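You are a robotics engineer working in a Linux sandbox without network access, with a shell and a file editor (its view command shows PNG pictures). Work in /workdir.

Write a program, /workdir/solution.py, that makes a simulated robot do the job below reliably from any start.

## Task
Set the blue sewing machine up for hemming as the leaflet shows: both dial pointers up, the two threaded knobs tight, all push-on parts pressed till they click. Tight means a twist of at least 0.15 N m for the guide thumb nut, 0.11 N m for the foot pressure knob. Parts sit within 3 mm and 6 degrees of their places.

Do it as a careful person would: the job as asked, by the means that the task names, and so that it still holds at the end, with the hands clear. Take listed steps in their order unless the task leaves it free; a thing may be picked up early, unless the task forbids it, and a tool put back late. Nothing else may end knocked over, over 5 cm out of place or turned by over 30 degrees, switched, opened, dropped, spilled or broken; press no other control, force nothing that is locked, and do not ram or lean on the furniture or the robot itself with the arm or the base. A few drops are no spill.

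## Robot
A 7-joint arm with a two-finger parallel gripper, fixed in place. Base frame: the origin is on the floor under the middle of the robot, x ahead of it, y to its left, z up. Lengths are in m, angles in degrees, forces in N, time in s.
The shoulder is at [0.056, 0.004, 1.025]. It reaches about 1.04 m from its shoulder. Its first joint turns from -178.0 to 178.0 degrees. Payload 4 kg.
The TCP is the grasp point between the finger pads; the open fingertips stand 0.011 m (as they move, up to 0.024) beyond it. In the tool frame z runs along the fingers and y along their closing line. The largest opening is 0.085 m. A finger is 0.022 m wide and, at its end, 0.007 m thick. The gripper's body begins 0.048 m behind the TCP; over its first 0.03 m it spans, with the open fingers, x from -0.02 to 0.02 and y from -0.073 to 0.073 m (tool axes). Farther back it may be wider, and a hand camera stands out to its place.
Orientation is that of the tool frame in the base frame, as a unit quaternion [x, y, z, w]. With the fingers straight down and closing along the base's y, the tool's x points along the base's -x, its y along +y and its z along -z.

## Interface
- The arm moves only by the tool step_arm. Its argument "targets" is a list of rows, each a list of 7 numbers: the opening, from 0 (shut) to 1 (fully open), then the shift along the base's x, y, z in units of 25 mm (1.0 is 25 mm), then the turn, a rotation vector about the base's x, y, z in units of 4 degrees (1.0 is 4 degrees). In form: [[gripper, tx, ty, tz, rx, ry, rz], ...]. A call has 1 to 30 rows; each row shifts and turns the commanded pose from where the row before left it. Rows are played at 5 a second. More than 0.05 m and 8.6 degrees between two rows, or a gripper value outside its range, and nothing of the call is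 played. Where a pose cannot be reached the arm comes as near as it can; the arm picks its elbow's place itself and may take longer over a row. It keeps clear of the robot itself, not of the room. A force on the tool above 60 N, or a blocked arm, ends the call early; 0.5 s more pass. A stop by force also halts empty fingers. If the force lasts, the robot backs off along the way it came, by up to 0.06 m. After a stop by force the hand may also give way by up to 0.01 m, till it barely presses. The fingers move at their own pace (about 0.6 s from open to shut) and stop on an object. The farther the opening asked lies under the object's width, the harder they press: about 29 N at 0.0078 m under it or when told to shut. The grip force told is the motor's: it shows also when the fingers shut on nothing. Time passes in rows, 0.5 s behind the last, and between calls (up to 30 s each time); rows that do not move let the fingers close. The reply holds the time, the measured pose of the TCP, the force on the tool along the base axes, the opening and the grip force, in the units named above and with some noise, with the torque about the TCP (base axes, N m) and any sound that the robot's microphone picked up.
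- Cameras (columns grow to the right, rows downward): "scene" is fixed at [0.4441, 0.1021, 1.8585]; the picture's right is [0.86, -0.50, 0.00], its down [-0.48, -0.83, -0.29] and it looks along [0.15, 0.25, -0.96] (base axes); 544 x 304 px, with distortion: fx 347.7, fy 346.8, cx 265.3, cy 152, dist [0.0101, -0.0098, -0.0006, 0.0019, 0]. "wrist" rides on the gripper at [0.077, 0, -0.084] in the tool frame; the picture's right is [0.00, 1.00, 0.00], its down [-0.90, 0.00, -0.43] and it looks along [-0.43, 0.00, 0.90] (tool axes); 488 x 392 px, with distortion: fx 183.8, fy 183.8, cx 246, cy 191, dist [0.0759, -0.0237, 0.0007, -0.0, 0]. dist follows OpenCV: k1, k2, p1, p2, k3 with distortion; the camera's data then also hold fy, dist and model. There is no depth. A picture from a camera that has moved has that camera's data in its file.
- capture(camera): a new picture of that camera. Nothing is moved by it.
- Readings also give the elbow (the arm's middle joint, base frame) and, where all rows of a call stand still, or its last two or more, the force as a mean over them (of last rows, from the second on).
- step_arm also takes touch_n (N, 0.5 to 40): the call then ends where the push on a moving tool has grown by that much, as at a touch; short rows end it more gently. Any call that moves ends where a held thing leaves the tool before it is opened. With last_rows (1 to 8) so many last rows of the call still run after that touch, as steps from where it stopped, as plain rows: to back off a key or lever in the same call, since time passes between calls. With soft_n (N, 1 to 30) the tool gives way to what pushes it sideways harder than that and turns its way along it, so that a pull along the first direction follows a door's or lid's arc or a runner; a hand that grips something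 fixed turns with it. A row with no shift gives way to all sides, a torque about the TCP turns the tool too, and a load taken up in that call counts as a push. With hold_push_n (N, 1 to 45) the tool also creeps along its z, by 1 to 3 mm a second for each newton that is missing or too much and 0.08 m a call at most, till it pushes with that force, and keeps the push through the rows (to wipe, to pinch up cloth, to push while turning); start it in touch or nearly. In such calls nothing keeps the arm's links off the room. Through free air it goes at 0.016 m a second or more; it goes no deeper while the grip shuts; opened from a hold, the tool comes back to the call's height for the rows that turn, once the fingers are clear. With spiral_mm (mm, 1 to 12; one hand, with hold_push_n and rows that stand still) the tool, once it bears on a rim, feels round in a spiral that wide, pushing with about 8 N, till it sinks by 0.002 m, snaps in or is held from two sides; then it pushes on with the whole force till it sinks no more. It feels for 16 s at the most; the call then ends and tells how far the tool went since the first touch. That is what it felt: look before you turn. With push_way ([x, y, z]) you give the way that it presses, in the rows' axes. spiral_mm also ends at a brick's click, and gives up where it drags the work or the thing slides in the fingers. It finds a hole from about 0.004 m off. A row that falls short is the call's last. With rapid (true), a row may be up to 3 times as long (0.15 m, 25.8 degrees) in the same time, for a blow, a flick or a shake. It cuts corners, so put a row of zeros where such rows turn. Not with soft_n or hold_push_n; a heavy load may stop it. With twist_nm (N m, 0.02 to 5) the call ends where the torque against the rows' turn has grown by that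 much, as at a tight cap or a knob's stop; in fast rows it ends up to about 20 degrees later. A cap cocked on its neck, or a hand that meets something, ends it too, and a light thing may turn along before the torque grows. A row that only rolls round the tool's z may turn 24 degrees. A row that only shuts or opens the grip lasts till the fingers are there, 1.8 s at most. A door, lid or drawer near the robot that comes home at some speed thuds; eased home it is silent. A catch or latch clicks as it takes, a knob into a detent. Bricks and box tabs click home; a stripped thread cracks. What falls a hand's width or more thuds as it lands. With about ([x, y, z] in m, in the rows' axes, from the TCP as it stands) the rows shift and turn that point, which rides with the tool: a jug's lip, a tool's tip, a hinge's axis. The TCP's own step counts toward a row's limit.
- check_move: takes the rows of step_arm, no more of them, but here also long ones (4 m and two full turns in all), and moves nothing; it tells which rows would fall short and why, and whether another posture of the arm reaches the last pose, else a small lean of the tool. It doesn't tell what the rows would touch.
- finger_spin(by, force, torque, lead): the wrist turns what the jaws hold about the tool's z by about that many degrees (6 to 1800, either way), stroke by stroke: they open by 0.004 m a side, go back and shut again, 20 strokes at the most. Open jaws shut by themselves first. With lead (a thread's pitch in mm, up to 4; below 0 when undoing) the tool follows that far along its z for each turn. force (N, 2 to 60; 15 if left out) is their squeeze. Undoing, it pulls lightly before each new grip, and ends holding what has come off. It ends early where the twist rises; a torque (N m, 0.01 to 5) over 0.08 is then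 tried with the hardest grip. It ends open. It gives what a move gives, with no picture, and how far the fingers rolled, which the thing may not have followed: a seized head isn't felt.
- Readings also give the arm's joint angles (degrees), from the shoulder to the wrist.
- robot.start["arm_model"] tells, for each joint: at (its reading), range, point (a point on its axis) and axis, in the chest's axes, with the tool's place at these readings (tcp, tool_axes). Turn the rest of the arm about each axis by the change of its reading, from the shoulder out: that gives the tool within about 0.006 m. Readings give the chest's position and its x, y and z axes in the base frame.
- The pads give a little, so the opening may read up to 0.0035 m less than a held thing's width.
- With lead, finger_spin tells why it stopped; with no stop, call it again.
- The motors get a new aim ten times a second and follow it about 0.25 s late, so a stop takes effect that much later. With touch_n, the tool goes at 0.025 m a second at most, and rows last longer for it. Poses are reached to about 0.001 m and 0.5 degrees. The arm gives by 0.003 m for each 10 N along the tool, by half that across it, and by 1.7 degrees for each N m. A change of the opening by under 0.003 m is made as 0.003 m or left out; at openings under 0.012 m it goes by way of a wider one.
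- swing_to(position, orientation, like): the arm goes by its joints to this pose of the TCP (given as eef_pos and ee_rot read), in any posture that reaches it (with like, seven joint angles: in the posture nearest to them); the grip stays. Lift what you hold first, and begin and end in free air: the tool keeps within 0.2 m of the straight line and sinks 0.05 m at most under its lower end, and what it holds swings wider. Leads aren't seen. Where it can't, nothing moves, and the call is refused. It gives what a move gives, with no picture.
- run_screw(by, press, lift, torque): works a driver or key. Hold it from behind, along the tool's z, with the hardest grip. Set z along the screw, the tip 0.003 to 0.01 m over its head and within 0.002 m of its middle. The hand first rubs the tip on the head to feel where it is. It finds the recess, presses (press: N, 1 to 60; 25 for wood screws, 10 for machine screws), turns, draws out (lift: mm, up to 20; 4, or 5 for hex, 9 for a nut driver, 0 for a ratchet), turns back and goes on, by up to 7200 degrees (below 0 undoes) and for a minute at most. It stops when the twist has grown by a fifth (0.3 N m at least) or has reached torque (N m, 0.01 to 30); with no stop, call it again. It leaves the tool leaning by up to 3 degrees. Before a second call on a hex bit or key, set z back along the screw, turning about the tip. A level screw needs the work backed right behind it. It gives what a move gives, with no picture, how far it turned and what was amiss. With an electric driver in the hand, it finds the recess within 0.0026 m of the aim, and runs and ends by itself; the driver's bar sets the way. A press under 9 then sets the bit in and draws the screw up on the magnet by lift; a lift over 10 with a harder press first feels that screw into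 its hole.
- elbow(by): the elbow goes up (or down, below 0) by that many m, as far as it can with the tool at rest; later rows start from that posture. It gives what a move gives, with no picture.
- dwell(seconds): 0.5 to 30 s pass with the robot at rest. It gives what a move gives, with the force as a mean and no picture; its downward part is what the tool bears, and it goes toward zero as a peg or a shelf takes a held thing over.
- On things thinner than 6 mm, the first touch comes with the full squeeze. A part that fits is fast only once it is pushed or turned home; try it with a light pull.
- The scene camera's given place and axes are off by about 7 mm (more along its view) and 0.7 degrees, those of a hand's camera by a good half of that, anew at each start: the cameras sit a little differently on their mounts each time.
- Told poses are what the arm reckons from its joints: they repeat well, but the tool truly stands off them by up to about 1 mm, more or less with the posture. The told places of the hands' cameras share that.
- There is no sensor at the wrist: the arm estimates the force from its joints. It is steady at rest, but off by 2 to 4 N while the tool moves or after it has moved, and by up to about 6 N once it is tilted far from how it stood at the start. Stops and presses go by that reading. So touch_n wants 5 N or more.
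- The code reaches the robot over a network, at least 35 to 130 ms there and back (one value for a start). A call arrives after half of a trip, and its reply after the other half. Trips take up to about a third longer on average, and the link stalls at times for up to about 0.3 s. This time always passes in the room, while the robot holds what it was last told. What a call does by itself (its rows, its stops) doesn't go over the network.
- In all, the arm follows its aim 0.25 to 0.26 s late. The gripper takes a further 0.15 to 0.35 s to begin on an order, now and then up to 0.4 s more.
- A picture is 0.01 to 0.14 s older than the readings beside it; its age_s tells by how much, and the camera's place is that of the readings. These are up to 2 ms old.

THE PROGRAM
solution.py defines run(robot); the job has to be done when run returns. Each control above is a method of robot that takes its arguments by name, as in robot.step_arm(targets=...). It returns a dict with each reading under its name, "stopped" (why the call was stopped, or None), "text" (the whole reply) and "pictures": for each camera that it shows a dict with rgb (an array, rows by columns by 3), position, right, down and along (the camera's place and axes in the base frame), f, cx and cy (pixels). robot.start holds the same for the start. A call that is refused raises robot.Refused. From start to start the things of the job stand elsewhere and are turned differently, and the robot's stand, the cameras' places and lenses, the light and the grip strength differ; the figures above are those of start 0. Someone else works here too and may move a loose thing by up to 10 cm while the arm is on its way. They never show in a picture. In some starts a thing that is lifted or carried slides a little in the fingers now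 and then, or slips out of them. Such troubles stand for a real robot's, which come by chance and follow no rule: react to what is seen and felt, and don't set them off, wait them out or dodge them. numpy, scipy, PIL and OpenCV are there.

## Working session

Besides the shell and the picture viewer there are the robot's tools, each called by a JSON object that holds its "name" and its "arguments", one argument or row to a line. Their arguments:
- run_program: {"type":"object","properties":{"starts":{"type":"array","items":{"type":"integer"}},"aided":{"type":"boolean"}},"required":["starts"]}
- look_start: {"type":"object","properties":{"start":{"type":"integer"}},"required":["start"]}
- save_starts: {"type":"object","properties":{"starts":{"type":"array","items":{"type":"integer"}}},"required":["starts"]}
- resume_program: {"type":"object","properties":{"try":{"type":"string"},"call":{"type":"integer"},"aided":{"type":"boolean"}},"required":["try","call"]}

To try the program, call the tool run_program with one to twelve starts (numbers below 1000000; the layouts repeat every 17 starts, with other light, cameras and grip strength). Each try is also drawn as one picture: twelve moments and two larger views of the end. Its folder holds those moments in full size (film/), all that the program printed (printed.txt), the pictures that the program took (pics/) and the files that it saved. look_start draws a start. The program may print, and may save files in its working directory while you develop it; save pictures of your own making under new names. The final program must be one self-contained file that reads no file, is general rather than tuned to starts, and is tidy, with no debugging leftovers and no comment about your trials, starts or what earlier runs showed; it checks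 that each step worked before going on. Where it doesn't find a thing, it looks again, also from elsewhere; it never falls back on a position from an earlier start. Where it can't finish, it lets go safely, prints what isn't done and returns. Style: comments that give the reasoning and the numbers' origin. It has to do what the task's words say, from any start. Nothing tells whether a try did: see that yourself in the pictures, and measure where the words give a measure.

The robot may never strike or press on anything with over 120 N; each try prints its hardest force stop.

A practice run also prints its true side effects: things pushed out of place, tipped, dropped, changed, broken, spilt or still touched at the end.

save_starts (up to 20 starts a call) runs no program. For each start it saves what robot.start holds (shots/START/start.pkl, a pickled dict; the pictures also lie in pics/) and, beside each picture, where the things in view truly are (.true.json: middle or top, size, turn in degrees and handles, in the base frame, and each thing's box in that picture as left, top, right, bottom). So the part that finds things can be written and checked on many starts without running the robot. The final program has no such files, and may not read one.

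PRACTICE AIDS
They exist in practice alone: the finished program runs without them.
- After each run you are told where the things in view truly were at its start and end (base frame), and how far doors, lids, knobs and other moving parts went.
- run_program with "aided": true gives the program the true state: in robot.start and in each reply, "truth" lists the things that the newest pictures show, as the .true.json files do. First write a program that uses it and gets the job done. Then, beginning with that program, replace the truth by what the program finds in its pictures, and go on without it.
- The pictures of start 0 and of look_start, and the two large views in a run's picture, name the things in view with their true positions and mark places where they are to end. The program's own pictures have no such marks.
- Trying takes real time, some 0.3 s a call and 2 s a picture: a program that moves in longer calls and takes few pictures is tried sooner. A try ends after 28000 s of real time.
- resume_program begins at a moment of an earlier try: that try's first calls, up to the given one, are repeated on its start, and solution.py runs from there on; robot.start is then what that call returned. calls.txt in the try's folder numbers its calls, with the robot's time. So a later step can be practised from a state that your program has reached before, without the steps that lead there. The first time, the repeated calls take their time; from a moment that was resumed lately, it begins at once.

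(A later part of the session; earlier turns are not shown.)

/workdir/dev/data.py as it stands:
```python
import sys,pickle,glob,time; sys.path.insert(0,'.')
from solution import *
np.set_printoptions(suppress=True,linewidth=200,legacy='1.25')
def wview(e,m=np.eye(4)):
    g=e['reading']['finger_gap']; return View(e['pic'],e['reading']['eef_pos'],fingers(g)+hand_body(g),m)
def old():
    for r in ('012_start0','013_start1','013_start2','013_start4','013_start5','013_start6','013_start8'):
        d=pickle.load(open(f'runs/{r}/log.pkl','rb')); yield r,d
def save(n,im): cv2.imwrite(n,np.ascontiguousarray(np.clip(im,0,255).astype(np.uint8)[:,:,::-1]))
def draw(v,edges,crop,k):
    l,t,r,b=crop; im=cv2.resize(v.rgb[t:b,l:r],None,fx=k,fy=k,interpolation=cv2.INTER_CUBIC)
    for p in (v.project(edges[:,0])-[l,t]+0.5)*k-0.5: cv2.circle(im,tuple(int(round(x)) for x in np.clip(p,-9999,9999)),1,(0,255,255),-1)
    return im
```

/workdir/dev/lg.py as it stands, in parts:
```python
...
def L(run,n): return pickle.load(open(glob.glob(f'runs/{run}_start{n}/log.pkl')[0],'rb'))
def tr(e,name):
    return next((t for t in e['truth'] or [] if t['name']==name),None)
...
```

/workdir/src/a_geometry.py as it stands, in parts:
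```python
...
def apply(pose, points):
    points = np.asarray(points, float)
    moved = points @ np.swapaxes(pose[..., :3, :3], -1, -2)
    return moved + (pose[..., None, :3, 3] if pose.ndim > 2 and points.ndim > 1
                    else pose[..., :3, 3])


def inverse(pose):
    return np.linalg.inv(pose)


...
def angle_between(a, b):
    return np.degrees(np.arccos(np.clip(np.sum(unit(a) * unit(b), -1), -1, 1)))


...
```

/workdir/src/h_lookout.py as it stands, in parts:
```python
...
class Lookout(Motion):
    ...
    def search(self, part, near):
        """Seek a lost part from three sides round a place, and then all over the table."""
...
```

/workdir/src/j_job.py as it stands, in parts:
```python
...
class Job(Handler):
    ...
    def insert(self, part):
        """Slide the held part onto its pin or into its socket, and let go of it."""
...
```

```bash
cd /workdir && python3 - <<'E'
import sys; sys.path.insert(0,'/workdir/dev')
from lg import *
for n in (22,26,27,30):
  d=L('031',n); Mi=inverse(d['machine'])
  for name in ('guide thumb nut','foot pressure knob'):
    C=[c for c in d['calls'] if c['part']==name and c['stack'].endswith('screw')]
    out=[]
    for i,c in enumerate(C):
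        if 'twist_nm' in c['opt']:
            m=re.search(r'row (\d+)',c['text']); 
            out.append((f"S{m.group(1)}[{C[i+1]['T'][2]:.2f},{C[i+2]['T'][2]:.2f}]" if m else '.')+('!' if 'crack' in c['text'] else ''))
    e=[e for e in d['log'] if e['part']==name][-1]; T=tr(e,name)
    print(n,name[-4:],''.join(out),T and (apply(Mi,T['centre'])*1e3).round(1), round(angle_between(C[-1]['tool'][:3,2],-Z)))
E
python3 dev/lg.py 031 26 nut 'insert|screw' | head -30
```

```text
22  nut ..S11[0.09,0.06]S11[-0.10,-0.06]..S11[0.12,0.12]..S11[-0.05,-0.03].S11[-0.04,-0.04]..........S11[-0.07,-0.05]...S11[-0.09,-0.21]S11[-0.34,-0.21]S3[-0.35,-0.27]S4[-0.25,-0.20] [-69.8 -81.7  63. ] 24
22 knob ...S9[-0.01,0.00]...S8[0.12,0.13]..S6[0.01,0.03].S4[0.11,0.09]......S3[-0.01,0.01]..S5[0.05,0.07]...S4[0.05,0.06].S8[-0.15,0.00]S2[-0.07,0.01]S2[-0.15,-0.02]S2[-0.08,0.01] [-142.6   -3.2  214. ] 0
26  nut S6[-0.16,-0.14]S7[-0.10,-0.11]S9[-0.20,-0.19]S12[0.17,0.19] [-70.6 -80.7  69. ] 36
26 knob S5[-0.19,-0.19]S3[-0.16,-0.19]S12[0.17,0.20].S2[-0.28,-0.34].S3[-0.02,-0.02]....S3[-0.05,-0.05]S2[-0.01,-0.03].S4[-0.12,-0.10].S6[-0.24,-0.22]S8[-0.13,-0.11]S12[-0.11,-0.09]S3[-0.05,-0.04] [-143.6   -2.7  217. ] 0
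27  nut ....S7[0.13,0.10]..............S12[0.21,0.25]....S11[0.05,0.22]..S6[0.25,0.20]S5[0.04,0.16]S7[0.22,0.29]S7[-0.10,0.09] [-69.5 -79.7  63. ] 36
27 knob S4[0.07,0.11]S9[0.24,0.25]S10[0.13,0.14].S8[0.14,0.17]S4[0.27,0.28]S6[0.02,0.02]..S3[0.21,0.24]...S6[0.10,0.08].S4[0.09,0.07]..S7[0.33,0.36]S3[0.24,0.22].S7[0.21,0.22]S12[0.16,0.16]S3[0.13,0.15]S8[0.18,0.21] [-142.    -2.3  216. ] 12
30  nut .............S6[0.12,0.11]..........S10[-0.02,0.03]S12[0.43,0.43]S2[0.18,0.08]S2[-0.05,0.14] [-70.3 -81.6  63. ] 30
30 knob .S4[-0.05,-0.02].S5[0.17,0.18].S6[0.07,0.09]S3[0.28,0.30]S8[0.00,0.03]S8[0.09,0.12] [-143.1   -3.   219. ] 0
415 insert st2  [-72.2 -85.6 103.8] F [0 1 0] Tz-0.14 g21.9 
416 insert st1  [-71.7 -86.  105.2] F [ 0  0 -1] Tz-0.10 g21.9 
417 insert st4 touch=7 [-71.7 -85.1  93.3] F [0 4 3] Tz-0.05 g21.9 
418 insert st1  [-72.1 -86.1  92.1] F [1 1 0] Tz-0.10 g28.1 
419 insert st2  [-71.2 -85.7 124.3] F [ 0  0 -2] Tz-0.15 g28.1 
425 travel st4  [ -78.1 -112.6  220.2] F [ 0  1 -1] Tz-0.17 g28.1 
431 travel sw0  [-106.7   25.2  332.9] F [ 0  1 -2] Tz-0.21 g28.1 
438 travel sw0  [-64.7 -86.1 267.3] F [-1  1 -1] Tz-0.08 g28.1 
440 travel st8  [-64.9 -86.5 116.9] F [-1  1  0] Tz-0.18 g28.1 
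441 screw st1  [-65.  -86.6 116.9] F [-1  1  0] Tz-0.18 g31.3 
442 screw st1  [-65.1 -86.5 105.1] F [0 1 0] Tz-0.06 g31.3 
444 screw st4 touch=8 [-65.1 -86.7  92.8] F [-1  0  0] Tz-0.17 g31.3 
445 screw st1  [-64.9 -86.5  93. ] F [0 1 0] Tz-0.12 g22.4 
447 screw st12 twist=0.18 [-69.7 -88.7  93.5] F [ 0  1 -1] Tz-0.14 g22.4 stop 6: the torque grew by the amount asked
448 screw st3  [-69.7 -88.6  93.5] F [ 1  1 -1] Tz-0.16 g22.4 
449 screw st1  [-69.7 -88.7  93.5] F [ 1  1 -1] Tz-0.14 g31.3 
451 screw st4 rapid=True [-65.  -86.3  93.2] F [-2  1 -2] Tz-0.21 g31.3 
452 screw st1  [-65.1 -86.5  93.1] F [-2  1 -2] Tz-0.21 g22.4 
454 screw st12 twist=0.18 [-70.9 -88.7  93.4] F [-1  3  0] Tz-0.10 g22.4 stop 7: the torque grew by the amount asked
455 screw st3  [-70.9 -88.7  93.4] F [ 0  2 -1] Tz-0.10 g22.4 
457 screw st1  [-70.9 -88.7  93.3] F [ 0  2 -1] Tz-0.11 g31.3 
458 screw st4 rapid=True [-65.2 -86.4  93. ] F [ 0  1 -2] Tz-0.14 g31.3 
460 screw st1  [-65.2 -86.4  93. ] F [-1  1 -2] Tz-0.14 g22.4 
462 screw st12 twist=0.18 [-72.8 -88.2  93.2] F [0 1 1] Tz-0.19 g22.4 stop 9: the torque grew by the amount asked
463 screw st3  [-72.8 -88.2  93.2] F [0 1 0] Tz-0.20 g22.4 
464 screw st1  [-72.8 -88.2  93.2] F [0 0 0] Tz-0.19 g31.3 
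466 screw st5 rapid=True [-65.6 -86.7  92.2] F [-1  0 -2] Tz-0.14 g31.3 
468 screw st1  [-65.2 -86.3  92.4] F [ 0  0 -1] Tz-0.10 g22.4 
471 screw st12 twist=0.18 [-76.  -85.8  92.8] F [ 0  0 -1] Tz0.18 g22.4 stop 12: the torque grew by the amount asked
472 screw st3  [-76.  -85.8  92.8] F [ 1  0 -1] Tz0.17 g22.4 
```

```bash
cd /workdir && wc -l src/*.py dev/tail.py && ls runs | tail -5
```

```text
  262 src/a_geometry.py
   43 src/b_model.py
  249 src/c_motion.py
  176 src/d_vision.py
  171 src/e_parts.py
   70 src/f_sight.py
  139 src/f_tfinder.py
   90 src/g_plan.py
  139 src/h_lookout.py
  210 src/i_handler.py
  169 src/j_job.py
   45 dev/tail.py
 1763 total
031_start17
031_start22
031_start26
031_start27
031_start30
```

```bash
cd /workdir && cat src/a_geometry.py src/b_model.py
```

```text
"""Set the blue sewing machine up for hemming, in the order of its leaflet.

The machine is found in the scene picture and measured with the wrist camera,
whose seat on the hand is calibrated on the way. Each part is then looked at
from close by, gripped, measured again in the fingers, fitted and checked.

Lengths are in m and angles in degrees; poses are 4 x 4 matrices in the base
frame. The sizes of the machine, the parts and the hand were measured in
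calibrated pictures.
"""
import time
from dataclasses import dataclass, replace

import cv2
import numpy as np
from scipy.optimize import linear_sum_assignment
from scipy.sparse.csgraph import dijkstra
from scipy.spatial.transform import Rotation

X, Y, Z = np.eye(3)
TABLE = 0.74  # height of the table top, level with the foot of the arm


class Trouble(Exception):
    """A step did not work; it may be tried again."""


# ----------------------------------------------------------------- geometry

def unit(v):
    v = np.asarray(v, float)
    return v / np.maximum(np.linalg.norm(v, axis=-1, keepdims=True), 1e-12)


def shift(offset):
    offset = np.asarray(offset, float)
    pose = np.tile(np.eye(4), offset.shape[:-1] + (1, 1))
    pose[..., :3, 3] = offset
    return pose


def turn(axis, degrees):
    """Rotation about an axis; an array of angles gives an array of poses."""
    angle = np.radians(degrees)[..., None, None]
    skew = np.zeros((4, 4))
    skew[:3, :3] = np.cross(np.eye(3), unit(axis))
    return np.eye(4) + np.sin(angle) * skew + (1 - np.cos(angle)) * (skew @ skew)


def nudge(change):
    """The pose for a shift and a rotation vector (radians), six numbers."""
    pose = shift(change[:3])
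    pose[:3, :3] = Rotation.from_rotvec(change[3:6]).as_matrix()
    return pose


def apply(pose, points):
    points = np.asarray(points, float)
    moved = points @ np.swapaxes(pose[..., :3, :3], -1, -2)
    return moved + (pose[..., None, :3, 3] if pose.ndim > 2 and points.ndim > 1
                    else pose[..., :3, 3])


def inverse(pose):
    return np.linalg.inv(pose)


def flat_pose(x, y, z, yaw=0.0):
    return shift([x, y, z]) @ turn(Z, yaw)


def heading(vector):
    return np.degrees(np.arctan2(vector[..., 1], vector[..., 0]))


def wrap(degrees):
    return (degrees + 180) % 360 - 180


def angle_between(a, b):
    return np.degrees(np.arccos(np.clip(np.sum(unit(a) * unit(b), -1), -1, 1)))


def pointing_down(azimuth, lean):
    """The hand pointing down with its camera towards `azimuth`. It leans about
    the closing line, its back towards the camera's side if `lean` is above 0."""
    return turn(Z, azimuth) @ turn(Y, lean) @ turn(X, 180.0)


@dataclass
class Solid:
    """A box; `rounding` of its edges along z makes it a cylinder."""
    frame: np.ndarray
    half: np.ndarray
    rounding: float = 0.0

    def distance(self, points):
        beyond = np.abs((points - self.frame[:3, 3]) @ self.frame[:3, :3]) - self.half
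        x, y, z = beyond[..., 0] + self.rounding, beyond[..., 1] + self.rounding, beyond[..., 2]
        side = (np.hypot(np.maximum(x, 0), np.maximum(y, 0))
                + np.minimum(np.maximum(x, y), 0) - self.rounding)
        return (np.hypot(np.maximum(side, 0), np.maximum(z, 0))
                + np.minimum(np.maximum(side, z), 0))

    def placed(self, pose):
        return Solid(pose @ self.frame, self.half, self.rounding)

    def points(self, step=0.012):
        """A grid of points that fills the solid out to its surface."""
        ticks = [np.linspace(-h, h, int(np.ceil(2 * h / step)) + 1) for h in self.half]
        grid = np.stack(np.meshgrid(*ticks), -1).reshape(-1, 3)
        if self.rounding:
            radius = np.maximum(np.hypot(grid[:, 0], grid[:, 1]), self.rounding)
            grid[:, :2] *= (self.rounding / radius)[:, None]
        return apply(self.frame, grid)


def box(x, y, z):
    """A box from its (low, high) limits along each axis."""
    limits = np.sort(np.array([x, y, z], float))
    return Solid(shift(limits.mean(1)), (limits[:, 1] - limits[:, 0]) / 2)


def cylinder(radius, z, x=0.0, y=0.0):
    return Solid(shift([x, y, np.mean(z)]), np.array([radius, radius, (z[1] - z[0]) / 2]), radius)


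def distance_to(solids, points):
    """Signed distance of each point from the nearest solid, up to 0.1 m."""
    nearest = np.full(points.shape[:-1], 0.1)
    cloud = points.reshape(-1, 3)
    middle = (cloud.max(0) + cloud.min(0)) / 2
    spread = np.linalg.norm(cloud.max(0) - middle)
    for solid in solids:
        if solid.distance(middle) < spread + 0.1:
            nearest = np.minimum(nearest, solid.distance(points))
    return nearest


# ------------------------------------------------------------- hand and arm

OPEN = 0.085
FINGER_HALF = 0.011
CAMERA = shift([0.077, 0, -0.084]) @ turn(Y, -25.5) @ turn(Z, 90.0)


def fingertip(gap):
    """How far the fingertips stand beyond the TCP. They ride on 57 mm links,
    which gives the stated 11 mm when open and 24 mm when shut."""
    swing = np.arcsin(gap / 2 / 0.0571 - 0.096)
    return 0.011 + 0.0571 * (np.cos(swing) - 0.7627)


def fingers(gap):
    tip, inner = fingertip(gap), gap / 2
    return [box(x, (side * inner, side * (inner + thick)), z)
            for side in (-1, 1)
            for x, thick, z in (((-FINGER_HALF, FINGER_HALF), 0.007, (tip - 0.01, tip)),
                                ((-FINGER_HALF, FINGER_HALF), 0.012, (tip - 0.042, tip - 0.01)))]


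def hand_body(gap):
    """The finger links, the gripper's body and the camera with its bracket."""
    tip, inner = fingertip(gap), gap / 2
    elbow = 0.061 + 0.012 * gap / OPEN
    knuckle = inner + 0.028
    links = [box((-0.018, 0.018), (side * min(inner, 0.02 if k else 1), side * out), z)
             for side in (-1, 1)
             for k, (out, z) in enumerate((
                 (knuckle, (tip - 0.058, tip - 0.042)),
                 ((knuckle + elbow) / 2 + 0.004, (tip - 0.076, tip - 0.058)),
                 (elbow, (tip - 0.102, tip - 0.076))))]
    return links + [box((-0.02, 0.02), (-0.025, 0.025), (-0.1, -0.048)),
                    cylinder(0.038, (-0.17, -0.098)),
                    box((-0.056, -0.036), (-0.014, 0.014), (-0.12, -0.083)),
                    box((0.05, 0.097), (-0.014, 0.014), (-0.118, -0.083)),
                    box((0.036, 0.077), (-0.046, 0.046), (-0.172, -0.135))]


def cloud(solids, step=0.012):
    return np.vstack([solid.points(step) for solid in solids])


class Kinematics:
    """The arm from robot.start["arm_model"]: shoulder and wrist are nearly ball joints."""

    SWIVELS = np.arange(-60.0, 61.0, 10.0)

    def __init__(self, start):
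        model, chest = start["arm_model"], np.array(start["chest position"])
        self.at, self.range = np.array(model["at"]), np.array(model["range"])
        self.points, self.axes = np.array(model["point"]) + chest, unit(model["axis"])
        self.tool = shift(np.array(model["tcp"]) + chest)
        self.tool[:3, :3] = Rotation.from_matrix(np.array(model["tool_axes"]).T).as_matrix()
        self.shoulder = np.array([*self.points[0, :2], self.points[1, 2]])
        chain = [self.points[1], self.points[3], self.points[5], self.tool[:3, 3]]
        self.upper, self.fore, self.hand = np.linalg.norm(np.diff(chain, axis=0), axis=1)

    def forward(self, q):
        """Tool poses, joint points and joint axes for postures (n x 7)."""
        pose = np.tile(np.eye(4), (len(q), 1, 1))
        points, axes = [], []
        for joint, (point, axis) in enumerate(zip(self.points, self.axes)):
            points.append(apply(pose, point))
            axes.append(pose[:, :3, :3] @ axis)
            pose = pose @ shift(point) @ turn(axis, q[:, joint] - self.at[joint]) @ shift(-point)
        return pose @ self.tool, np.stack(points, 1), np.stack(axes, 1)

    def refine(self, q, targets, rounds=8):
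        """Postures near q that come as close to the target poses as the joints allow."""
        for _ in range(rounds):
            tool, points, axes = self.forward(q)
            spin = Rotation.from_matrix(targets[:, :3, :3] @ np.swapaxes(tool[:, :3, :3], 1, 2))
            error = np.hstack([targets[:, :3, 3] - tool[:, :3, 3], 0.3 * spin.as_rotvec()])
            rates = np.concatenate([np.cross(axes, tool[:, None, :3, 3] - points), 0.3 * axes], 2)
            normal = np.swapaxes(rates, 1, 2) @ rates + 2e-4 * np.eye(6)
            change = np.degrees(rates @ np.linalg.solve(normal, error[..., None]))[..., 0]
            change /= np.maximum(1, np.abs(change).max(1, keepdims=True) / 15)
            q = np.clip(q + change, self.range[:, 0] + 2, self.range[:, 1] - 2)
        return q

    def postures(self, targets):
        """Elbow-up postures for poses (n x 4 x 4) with their costs, in closed form:
        one for each swivel of the elbow and each side to which the wrist can bend."""
        span = targets[:, :3, 3] - self.hand * targets[:, :3, 2] - self.shoulder
        reach, along = np.linalg.norm(span, axis=1)[:, None], unit(span)
        bend = (reach ** 2 - self.upper ** 2 - self.fore ** 2) / (2 * self.upper * self.fore)
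        rise = (reach ** 2 + self.upper ** 2 - self.fore ** 2) / (2 * self.upper * reach)
        rise = np.arccos(np.clip(rise, -1, 1))[..., None]
        side = unit(np.cross(Z, along))
        swivel = np.radians(self.SWIVELS)[None, :, None]
        out = np.cos(swivel) * np.cross(along, side)[:, None] + np.sin(swivel) * side[:, None]
        upper = np.cos(rise) * along[:, None] + np.sin(rise) * out
        q1, q2 = heading(upper), angle_between(upper, Z)
        frame = turn(Z, q1) @ turn(Y, q2)
        q3 = -heading(np.einsum("nsi,nsij->nsj", span[:, None] - self.upper * upper,
                                frame[..., :3, :3]))
        q4 = np.degrees(np.arccos(np.clip(bend, -1, 1))) + 0 * q3
        frame = frame @ turn(Z, -q3) @ turn(Y, q4)
        wrist = np.swapaxes(frame[..., :3, :3], -1, -2) @ (targets @ turn(Z, 180.0))[:, None, :3, :3]
        q5, q6 = -heading(wrist[..., :, 2]), angle_between(wrist[..., :, 2], Z)
        q7 = wrap(heading(wrist[..., 2, :]) + 180)
        q = np.concatenate([np.stack([q1, q2, q3, q4, q5, q6, q7], -1),
                            np.stack([q1, q2, q3, q4, wrap(q5 + 180), -q6, wrap(q7 + 180)], -1)], 1)
        # Near the stretched elbow and the straight wrist small moves need big joint turns.
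        margin = np.minimum(q - self.range[:, 0], self.range[:, 1] - q)
        margin[..., 3] = np.minimum(margin[..., 3], q[..., 3] - 12)
        margin[..., 5] = np.minimum(margin[..., 5], np.abs(q[..., 5]) - 5)
        cost = ((np.maximum(0, 1 - margin / 20) ** 2).sum(-1) * 2
                + (np.tile(self.SWIVELS, 2) / 50) ** 2 + (q[..., 5] < 0))
        # The scene camera's pole stands behind the shoulder.
        usable = (margin.min(-1) > 4) & (np.abs(q[..., 0]) < 125) & (np.abs(q[..., 2]) < 100)
        return q, np.where(usable, cost, np.inf)

    def link_clearance(self, solids, q):
        """Room between the solids and the arm's links, which taper at the wrist."""
        points = self.forward(q)[1]
        share = np.linspace(0, 1, 7)[None, :, None]
        spine = np.concatenate([points[:, a, None] * (1 - share) + points[:, b, None] * share
                                for a, b in ((2, 3), (3, 5), (5, 6))], 1)
        radius = np.r_[np.full(14, 0.058), 0.058, 0.052, 0.046, np.full(4, 0.04)]
        return (distance_to(solids, spine) - radius).min(1)


# -------------------------------------------------------------- the machine
# Its frame: on the table under the middle of the black patch on top,
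# x towards the handwheel, y towards the leaflet.

BED, TOP = 0.055, 0.205
FRONT, RIGHT = -0.0432, 0.108  # the faces of the column
WELL, WELL_RIM = (-0.1425, -0.0785), 0.051
STUD, GUIDE_PIN = (-0.0705, -0.081), (-0.0435, -0.081)
KNOB_STUD = (-0.1425, -0.0027)
COVER_HOLES = (-0.092, -0.045, 0.023, 0.088)
DIAL_X, UPPER_SHAFT, LOWER_SHAFT = 0.0755, 0.1655, 0.098

MACHINE = [
    box((-0.189, 0.113), (-0.123, 0.044), (0, WELL_RIM)),  # the bed, and its rim round the recess
    box((-0.189, -0.166), (-0.123, 0.044), (0, BED)),
    box((-0.119, 0.113), (-0.123, 0.044), (0, BED)),
    box((-0.166, -0.119), (-0.123, -0.1063), (0, BED)),
    box((-0.166, -0.119), (-0.0507, 0.044), (0, BED)),
    box((-0.21, 0.134), (-0.05, -0.025), (0, 0.008)),  # the lugs that bolt it down
    box((-0.169, -0.113), (FRONT, 0.034), (0.085, TOP)),  # head
    box((-0.153, -0.132), (-0.034, 0.005), (BED, 0.085)),  # presser foot
    box((-0.113, 0.042), (-0.034, 0.034), (0.135, TOP)),  # arm
    box((0.042, RIGHT), (FRONT, 0.037), (BED, TOP)),  # column
]
FITTINGS = [
    box((-0.021, -0.003), (0.034, 0.048), (0.166, 0.274)),  # thread hook
    box((RIGHT, 0.131), (-0.009, 0.001), (UPPER_SHAFT - 0.005, UPPER_SHAFT + 0.005)),
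    cylinder(0.004, (BED, 0.071), *STUD),
    cylinder(0.004, (TOP, 0.216), *KNOB_STUD),
    *(cylinder(0.006, (TOP, top), x) for x, top in zip(COVER_HOLES, (0.217, 0.225, 0.217, 0.231))),
    *(box((DIAL_X - 0.004, DIAL_X + 0.004), (-0.058, FRONT), (z - 0.004, z + 0.004))
      for z in (UPPER_SHAFT, LOWER_SHAFT)),
]
# The leaflet, its stand and the wall, with 5 mm of play in where they stand.
FURNITURE = [
    box((-0.339, 0.135), (0.214, 0.5), (0.152, 0.171)),
    box((-0.326, -0.3), (0.22, 0.5), (0, 0.155)),
    box((0.096, 0.122), (0.22, 0.5), (0, 0.155)),
    box((-0.32, 0.114), (0, 0.335), (-0.03, 0.008)).placed(shift([0, 0.251, 0.17]) @ turn(X, 54.0)),
    box((-1.0, 1.0), (0.45, 0.8), (0, 1.2)),
]
```

```bash
cd /workdir && cat src/c_motion.py
```

```text
# ------------------------------------------------------------------- motion

ROOMY = 0.022  # swing_to strays from the joints' straight line, so it needs this much room


def high_posture(bearing, roll):
    """The hand high over the table's near edge, where it can swing and turn freely."""
    return np.array([bearing, 12, 0, 72, 0, 85, roll])


class Motion:
    """Moves the arm among known solids and keeps its latest readings."""

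    def __init__(self, robot):
        self.robot = robot
        self.reading = robot.start
        self.arm = Kinematics(robot.start)
        self.opening = OPEN  # the opening that is asked for
        self.load = []  # solids of the held part, in the tool frame
        self.heard = ""

    @property
    def tool(self):
        pose = shift(self.reading["eef_pos"])
        pose[:3, :3] = Rotation.from_quat(self.reading["ee_rot"]).as_matrix()
        return pose

    @property
    def joints(self):
        return np.array(self.reading["joint angles"])

    @property
    def gap(self):
        return self.reading["finger_gap"]

    @property
    def force(self):
        return np.array(self.reading["wrist_force"])

    def call(self, control, **arguments):
        self.reading = getattr(self.robot, control)(**arguments)
        self.heard += self.reading["text"]
        return self.reading["stopped"]

    def play(self, rows, **options):
        """Play rows of (shift in m, rotation vector in degrees); tells why they stopped."""
        targets = [[self.opening / OPEN, *map(float, row[:3] / 0.025), *map(float, row[3:] / 4)]
                   for row in rows]
        for first in range(0, len(targets), 30):
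            stopped = self.call("step_arm", targets=targets[first:first + 30], **options)
            if stopped:
                return stopped
        return None

    def rest(self, rows=1, **options):
        return self.play(np.zeros((rows, 6)), **options)

    def grip(self, opening):
        opening = float(np.clip(opening, 0, OPEN))
        if opening != self.opening:
            self.opening = opening
            self.rest()

    def follow(self, poses, begin=None, **options):
        """Go through the poses, one a row. Rows count from the commanded pose, which has to be
        given as `begin` where a load has pushed the tool off it."""
        poses = np.array([self.tool if begin is None else begin, *poses])
        spins = Rotation.from_matrix(poses[1:, :3, :3] @ np.swapaxes(poses[:-1, :3, :3], 1, 2))
        rows = np.hstack([np.diff(poses[:, :3, 3], axis=0), spins.as_rotvec(degrees=True)])
        return self.play(rows, **options)

    def straight(self, target, stride=0.02, **options):
        """Go to a pose in a straight line, `stride` m a row."""
        tool = self.tool
        spin = Rotation.from_matrix(target[:3, :3] @ tool[:3, :3].T).as_rotvec(degrees=True)
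        way = np.r_[target[:3, 3] - tool[:3, 3], spin]
        count = int(max(np.linalg.norm(way[:3]) / stride, np.linalg.norm(spin) / 8)) + 1
        return self.play(np.tile(way / count, (count, 1)), **options)

    def reach(self, target, stride=0.02, within=0.0004):
        """A straight move through free air that has to arrive."""
        for _ in range(2):
            if self.miss(target) > within and self.straight(target, stride):
                raise Trouble("the hand met something on its way")
        if self.miss(target) > within + 0.003:
            raise Trouble("the hand fell short of its pose")

    def miss(self, target):
        """How far the tool is from a pose; a turn counts by its arc at 0.06 m."""
        error = inverse(target) @ self.tool
        return max(np.linalg.norm(error[:3, 3]), 0.06 * Rotation.from_matrix(error[:3, :3]).magnitude())

    def clearance(self, solids, q, points):
        tools = self.arm.forward(q)[0]
        return np.minimum(distance_to(solids, apply(tools, points)).min(1),
                          self.arm.link_clearance(solids, q))

    def rate(self, solids, ways):
        """The best posture and its cost for each way (n x k poses, joined by straight moves)."""
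        q, cost = self.arm.postures(ways.reshape(-1, 4, 4))
        q, cost = q.reshape(*ways.shape[:2], -1, 7), cost.reshape(*ways.shape[:2], -1).max(1)
        cost[np.ptp(q, axis=1).max(-1) > 100] = np.inf  # a joint would pass through its end
        for _ in range(4):
            best = cost.argmin(1)
            chosen = q[np.arange(len(q)), :, best]
            room = self.arm.link_clearance(solids, chosen.reshape(-1, 7)).reshape(len(q), -1).min(1)
            costs = np.where(room > 0.006, cost.min(1), np.inf)
            cost[room <= 0.006, best[room <= 0.006]] = np.inf
        return chosen[:, 0], costs

    def straight_ways_out(self, solids, q, points):
        """Chains of postures that lead up, and back along the hand, while the arm reaches."""
        tool = self.arm.forward(q[None])[0][0]
        for way, count in ((Z, 7), (unit(Z - 2 * tool[:3, 2]), 4)):
            chain = [q]
            for step in range(1, count + 1):
                chain.append(self.arm.refine(chain[-1][None], (shift(0.05 * step * way) @ tool)[None])[0])
            yield [posture for posture in chain[1:] if posture[3] > 12]

    def winding_ways_out(self, solids, q, points):
        """Chains of small joint moves, each the best of many for height and room."""
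        chance = np.random.default_rng(0)
        for liking in (1.5, 4.0):
            chain, room = [q], self.clearance(solids, q[None], points)[0]
            while len(chain) < 30 and self.arm.forward(chain[-1][None])[0][0, 2, 3] < TABLE + 0.36:
                moves = chance.normal(size=(60, 7)) * [0.6, 1, 1, 2, 2, 2, 4] * np.clip(room / 0.007, 1, 3)
                tries = np.clip(chain[-1] + moves, self.arm.range[:, 0] + 5, self.arm.range[:, 1] - 5)
                tries[:, 3] = np.maximum(tries[:, 3], 14)
                rooms = self.clearance(solids, tries, points)
                worth = self.arm.forward(tries)[0][:, 2, 3] + liking * np.minimum(rooms, 0.03)
                for best in np.argsort(-worth)[:10]:
                    between = np.linspace(chain[-1], tries[best], 5)[1:]
                    if self.clearance(solids, between, points).min() > min(room - 0.0005, 0.005):
                        chain, room = chain + [tries[best]], rooms[best]
                        break
                else:
                    break
            yield chain[1:]

    def route(self, solids, begin, goal, points):
        """Legs (posture, posture, roomy) that lead from one posture to another by joint moves
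        on which the tool's points stay clear, or None. Narrow places are left in short steps."""
        chains = []
        for ways_out in (self.straight_ways_out, self.winding_ways_out):
            chains += [(end, chain) for end, q in enumerate((begin, goal))
                       for chain in ways_out(solids, q, points)]
            legs = self.shortest(solids, [begin, goal], chains, points)
            if legs:
                return legs
        return None

    def shortest(self, solids, nodes, chains, points):
        """The shortest free way between two postures, over the chains and the high postures."""
        tools, steps = self.arm.forward(np.array(nodes))[0], set()
        for last, chain in chains:
            for posture in chain:
                steps |= {(last, len(nodes)), (len(nodes), last)}
                last, nodes = len(nodes), nodes + [posture]
        nodes = np.vstack(nodes + [high_posture(heading(tool[:3, 3] - self.arm.shoulder), end[6])
                                   for tool in tools for end in nodes[:2]])
        length = np.linalg.norm((nodes[:, None] - nodes) * [1, 1, 1, 1, 0.6, 0.6, 0.4], axis=2) + 15
        room = self.clearance(solids, nodes, points)
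        price = length + 150 * (np.minimum.outer(room, room) < ROOMY)
        # A quick look a third of the way from either end rules most legs out.
        thirds = ((2 * nodes[:, None] + nodes) / 3).reshape(-1, 7)
        blocked = self.clearance(solids, thirds, points[::len(points) // 25]).reshape(price.shape) < 0.01
        price[blocked | blocked.T] = np.inf
        for leg in steps:
            price[leg] = length[leg] - 10
        roomy = {}
        while True:
            total, before = dijkstra(price, indices=0, return_predecessors=True)
            if not np.isfinite(total[1]):
                return None
            path = [1]
            while path[0]:
                path.insert(0, before[path[0]])
            legs = list(zip(path, path[1:]))
            unchecked = [leg for leg in legs if leg not in roomy]
            if not unchecked:
                return [(nodes[a], nodes[b], roomy[a, b]) for a, b in legs]
            a, b = unchecked[0]
            q = np.linspace(nodes[a], nodes[b], int(length[a, b] / 2.5) + 3)
            rooms = self.clearance(solids, q[::3], points[::5])
            if rooms.min() > 0.01 or (a, b) in steps:
                rooms = self.clearance(solids, q, points)
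            roomy[a, b] = rooms.min() >= ROOMY and (a, b) not in steps
            if (a, b) in steps:
                needed = min(0.002, room[a] - 0.002 if a < 2 else 1, room[b] - 0.002 if b < 2 else 1)
            else:
                needed = 0.01
                price[a, b] = length[a, b] + (0 if roomy[a, b] else 150)
            if rooms.min() < needed:
                price[a, b] = price[b, a] = np.inf

    def travel(self, solids, target, posture):
        """Go to a pose in the given posture. False, with nothing moved, if there is no way."""
        goal = self.arm.refine(posture[None], target[None])[0]
        points = cloud(fingers(self.gap) + hand_body(self.gap) + self.load, 0.014)
        legs, pending = self.route(solids, self.joints, goal, points), []
        if legs is None:
            return False
        for a, b, roomy in legs:
            for begin, end in self.swings(a, b):
                if roomy:
                    self.glide(pending)
                    pending = []
                if not (roomy and self.swing(end)):
                    pending.append((begin, end))
        self.glide(pending)
        self.reach(target)
        return True

    def swings(self, a, b):
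        """Split a joint move until each piece is within what swing_to accepts."""
        share = np.linspace(0, 1, 9)[:, None]
        track = self.arm.forward(a + share * (b - a))[0][:, :3, 3]
        bulge = np.linalg.norm(track - track[0] - share * (track[-1] - track[0]), axis=1).max()
        if bulge < 0.12 and track[:, 2].min() > track[[0, -1], 2].min() - 0.03:
            return [(a, b)]
        return self.swings(a, (a + b) / 2) + self.swings((a + b) / 2, b)

    def swing(self, q):
        """Go to a posture by the joints; False if the robot's own planner declines."""
        pose = self.arm.forward(q[None])[0][0]
        try:
            stopped = self.call("swing_to", position=pose[:3, 3].tolist(), like=q.tolist(),
                                orientation=Rotation.from_matrix(pose[:3, :3]).as_quat().tolist())
        except self.robot.Refused:
            return False
        if stopped:
            raise Trouble("the arm met something on its way")
        return True

    def glide(self, moves):
        """Lead the tool, row by row, along the way that these joint moves would take it."""
        poses = []
        for a, b in moves:
            fine = self.arm.forward(np.linspace(a, b, 21))[0]
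            steps = np.linalg.norm(np.diff(fine[:, :3, 3], axis=0), axis=1) / 0.026
            spins = Rotation.from_matrix(fine[1:, :3, :3] @ np.swapaxes(fine[:-1, :3, :3], 1, 2))
            count = int(20 * max(steps.max(), np.degrees(spins.magnitude().max()) / 7)) + 1
            if not poses:
                self.reach(fine[0], within=0.004)
            poses.extend(self.arm.forward(np.linspace(a, b, count + 1)[1:])[0])
        if poses and self.follow(poses):
            raise Trouble("the hand met something on its way")
```

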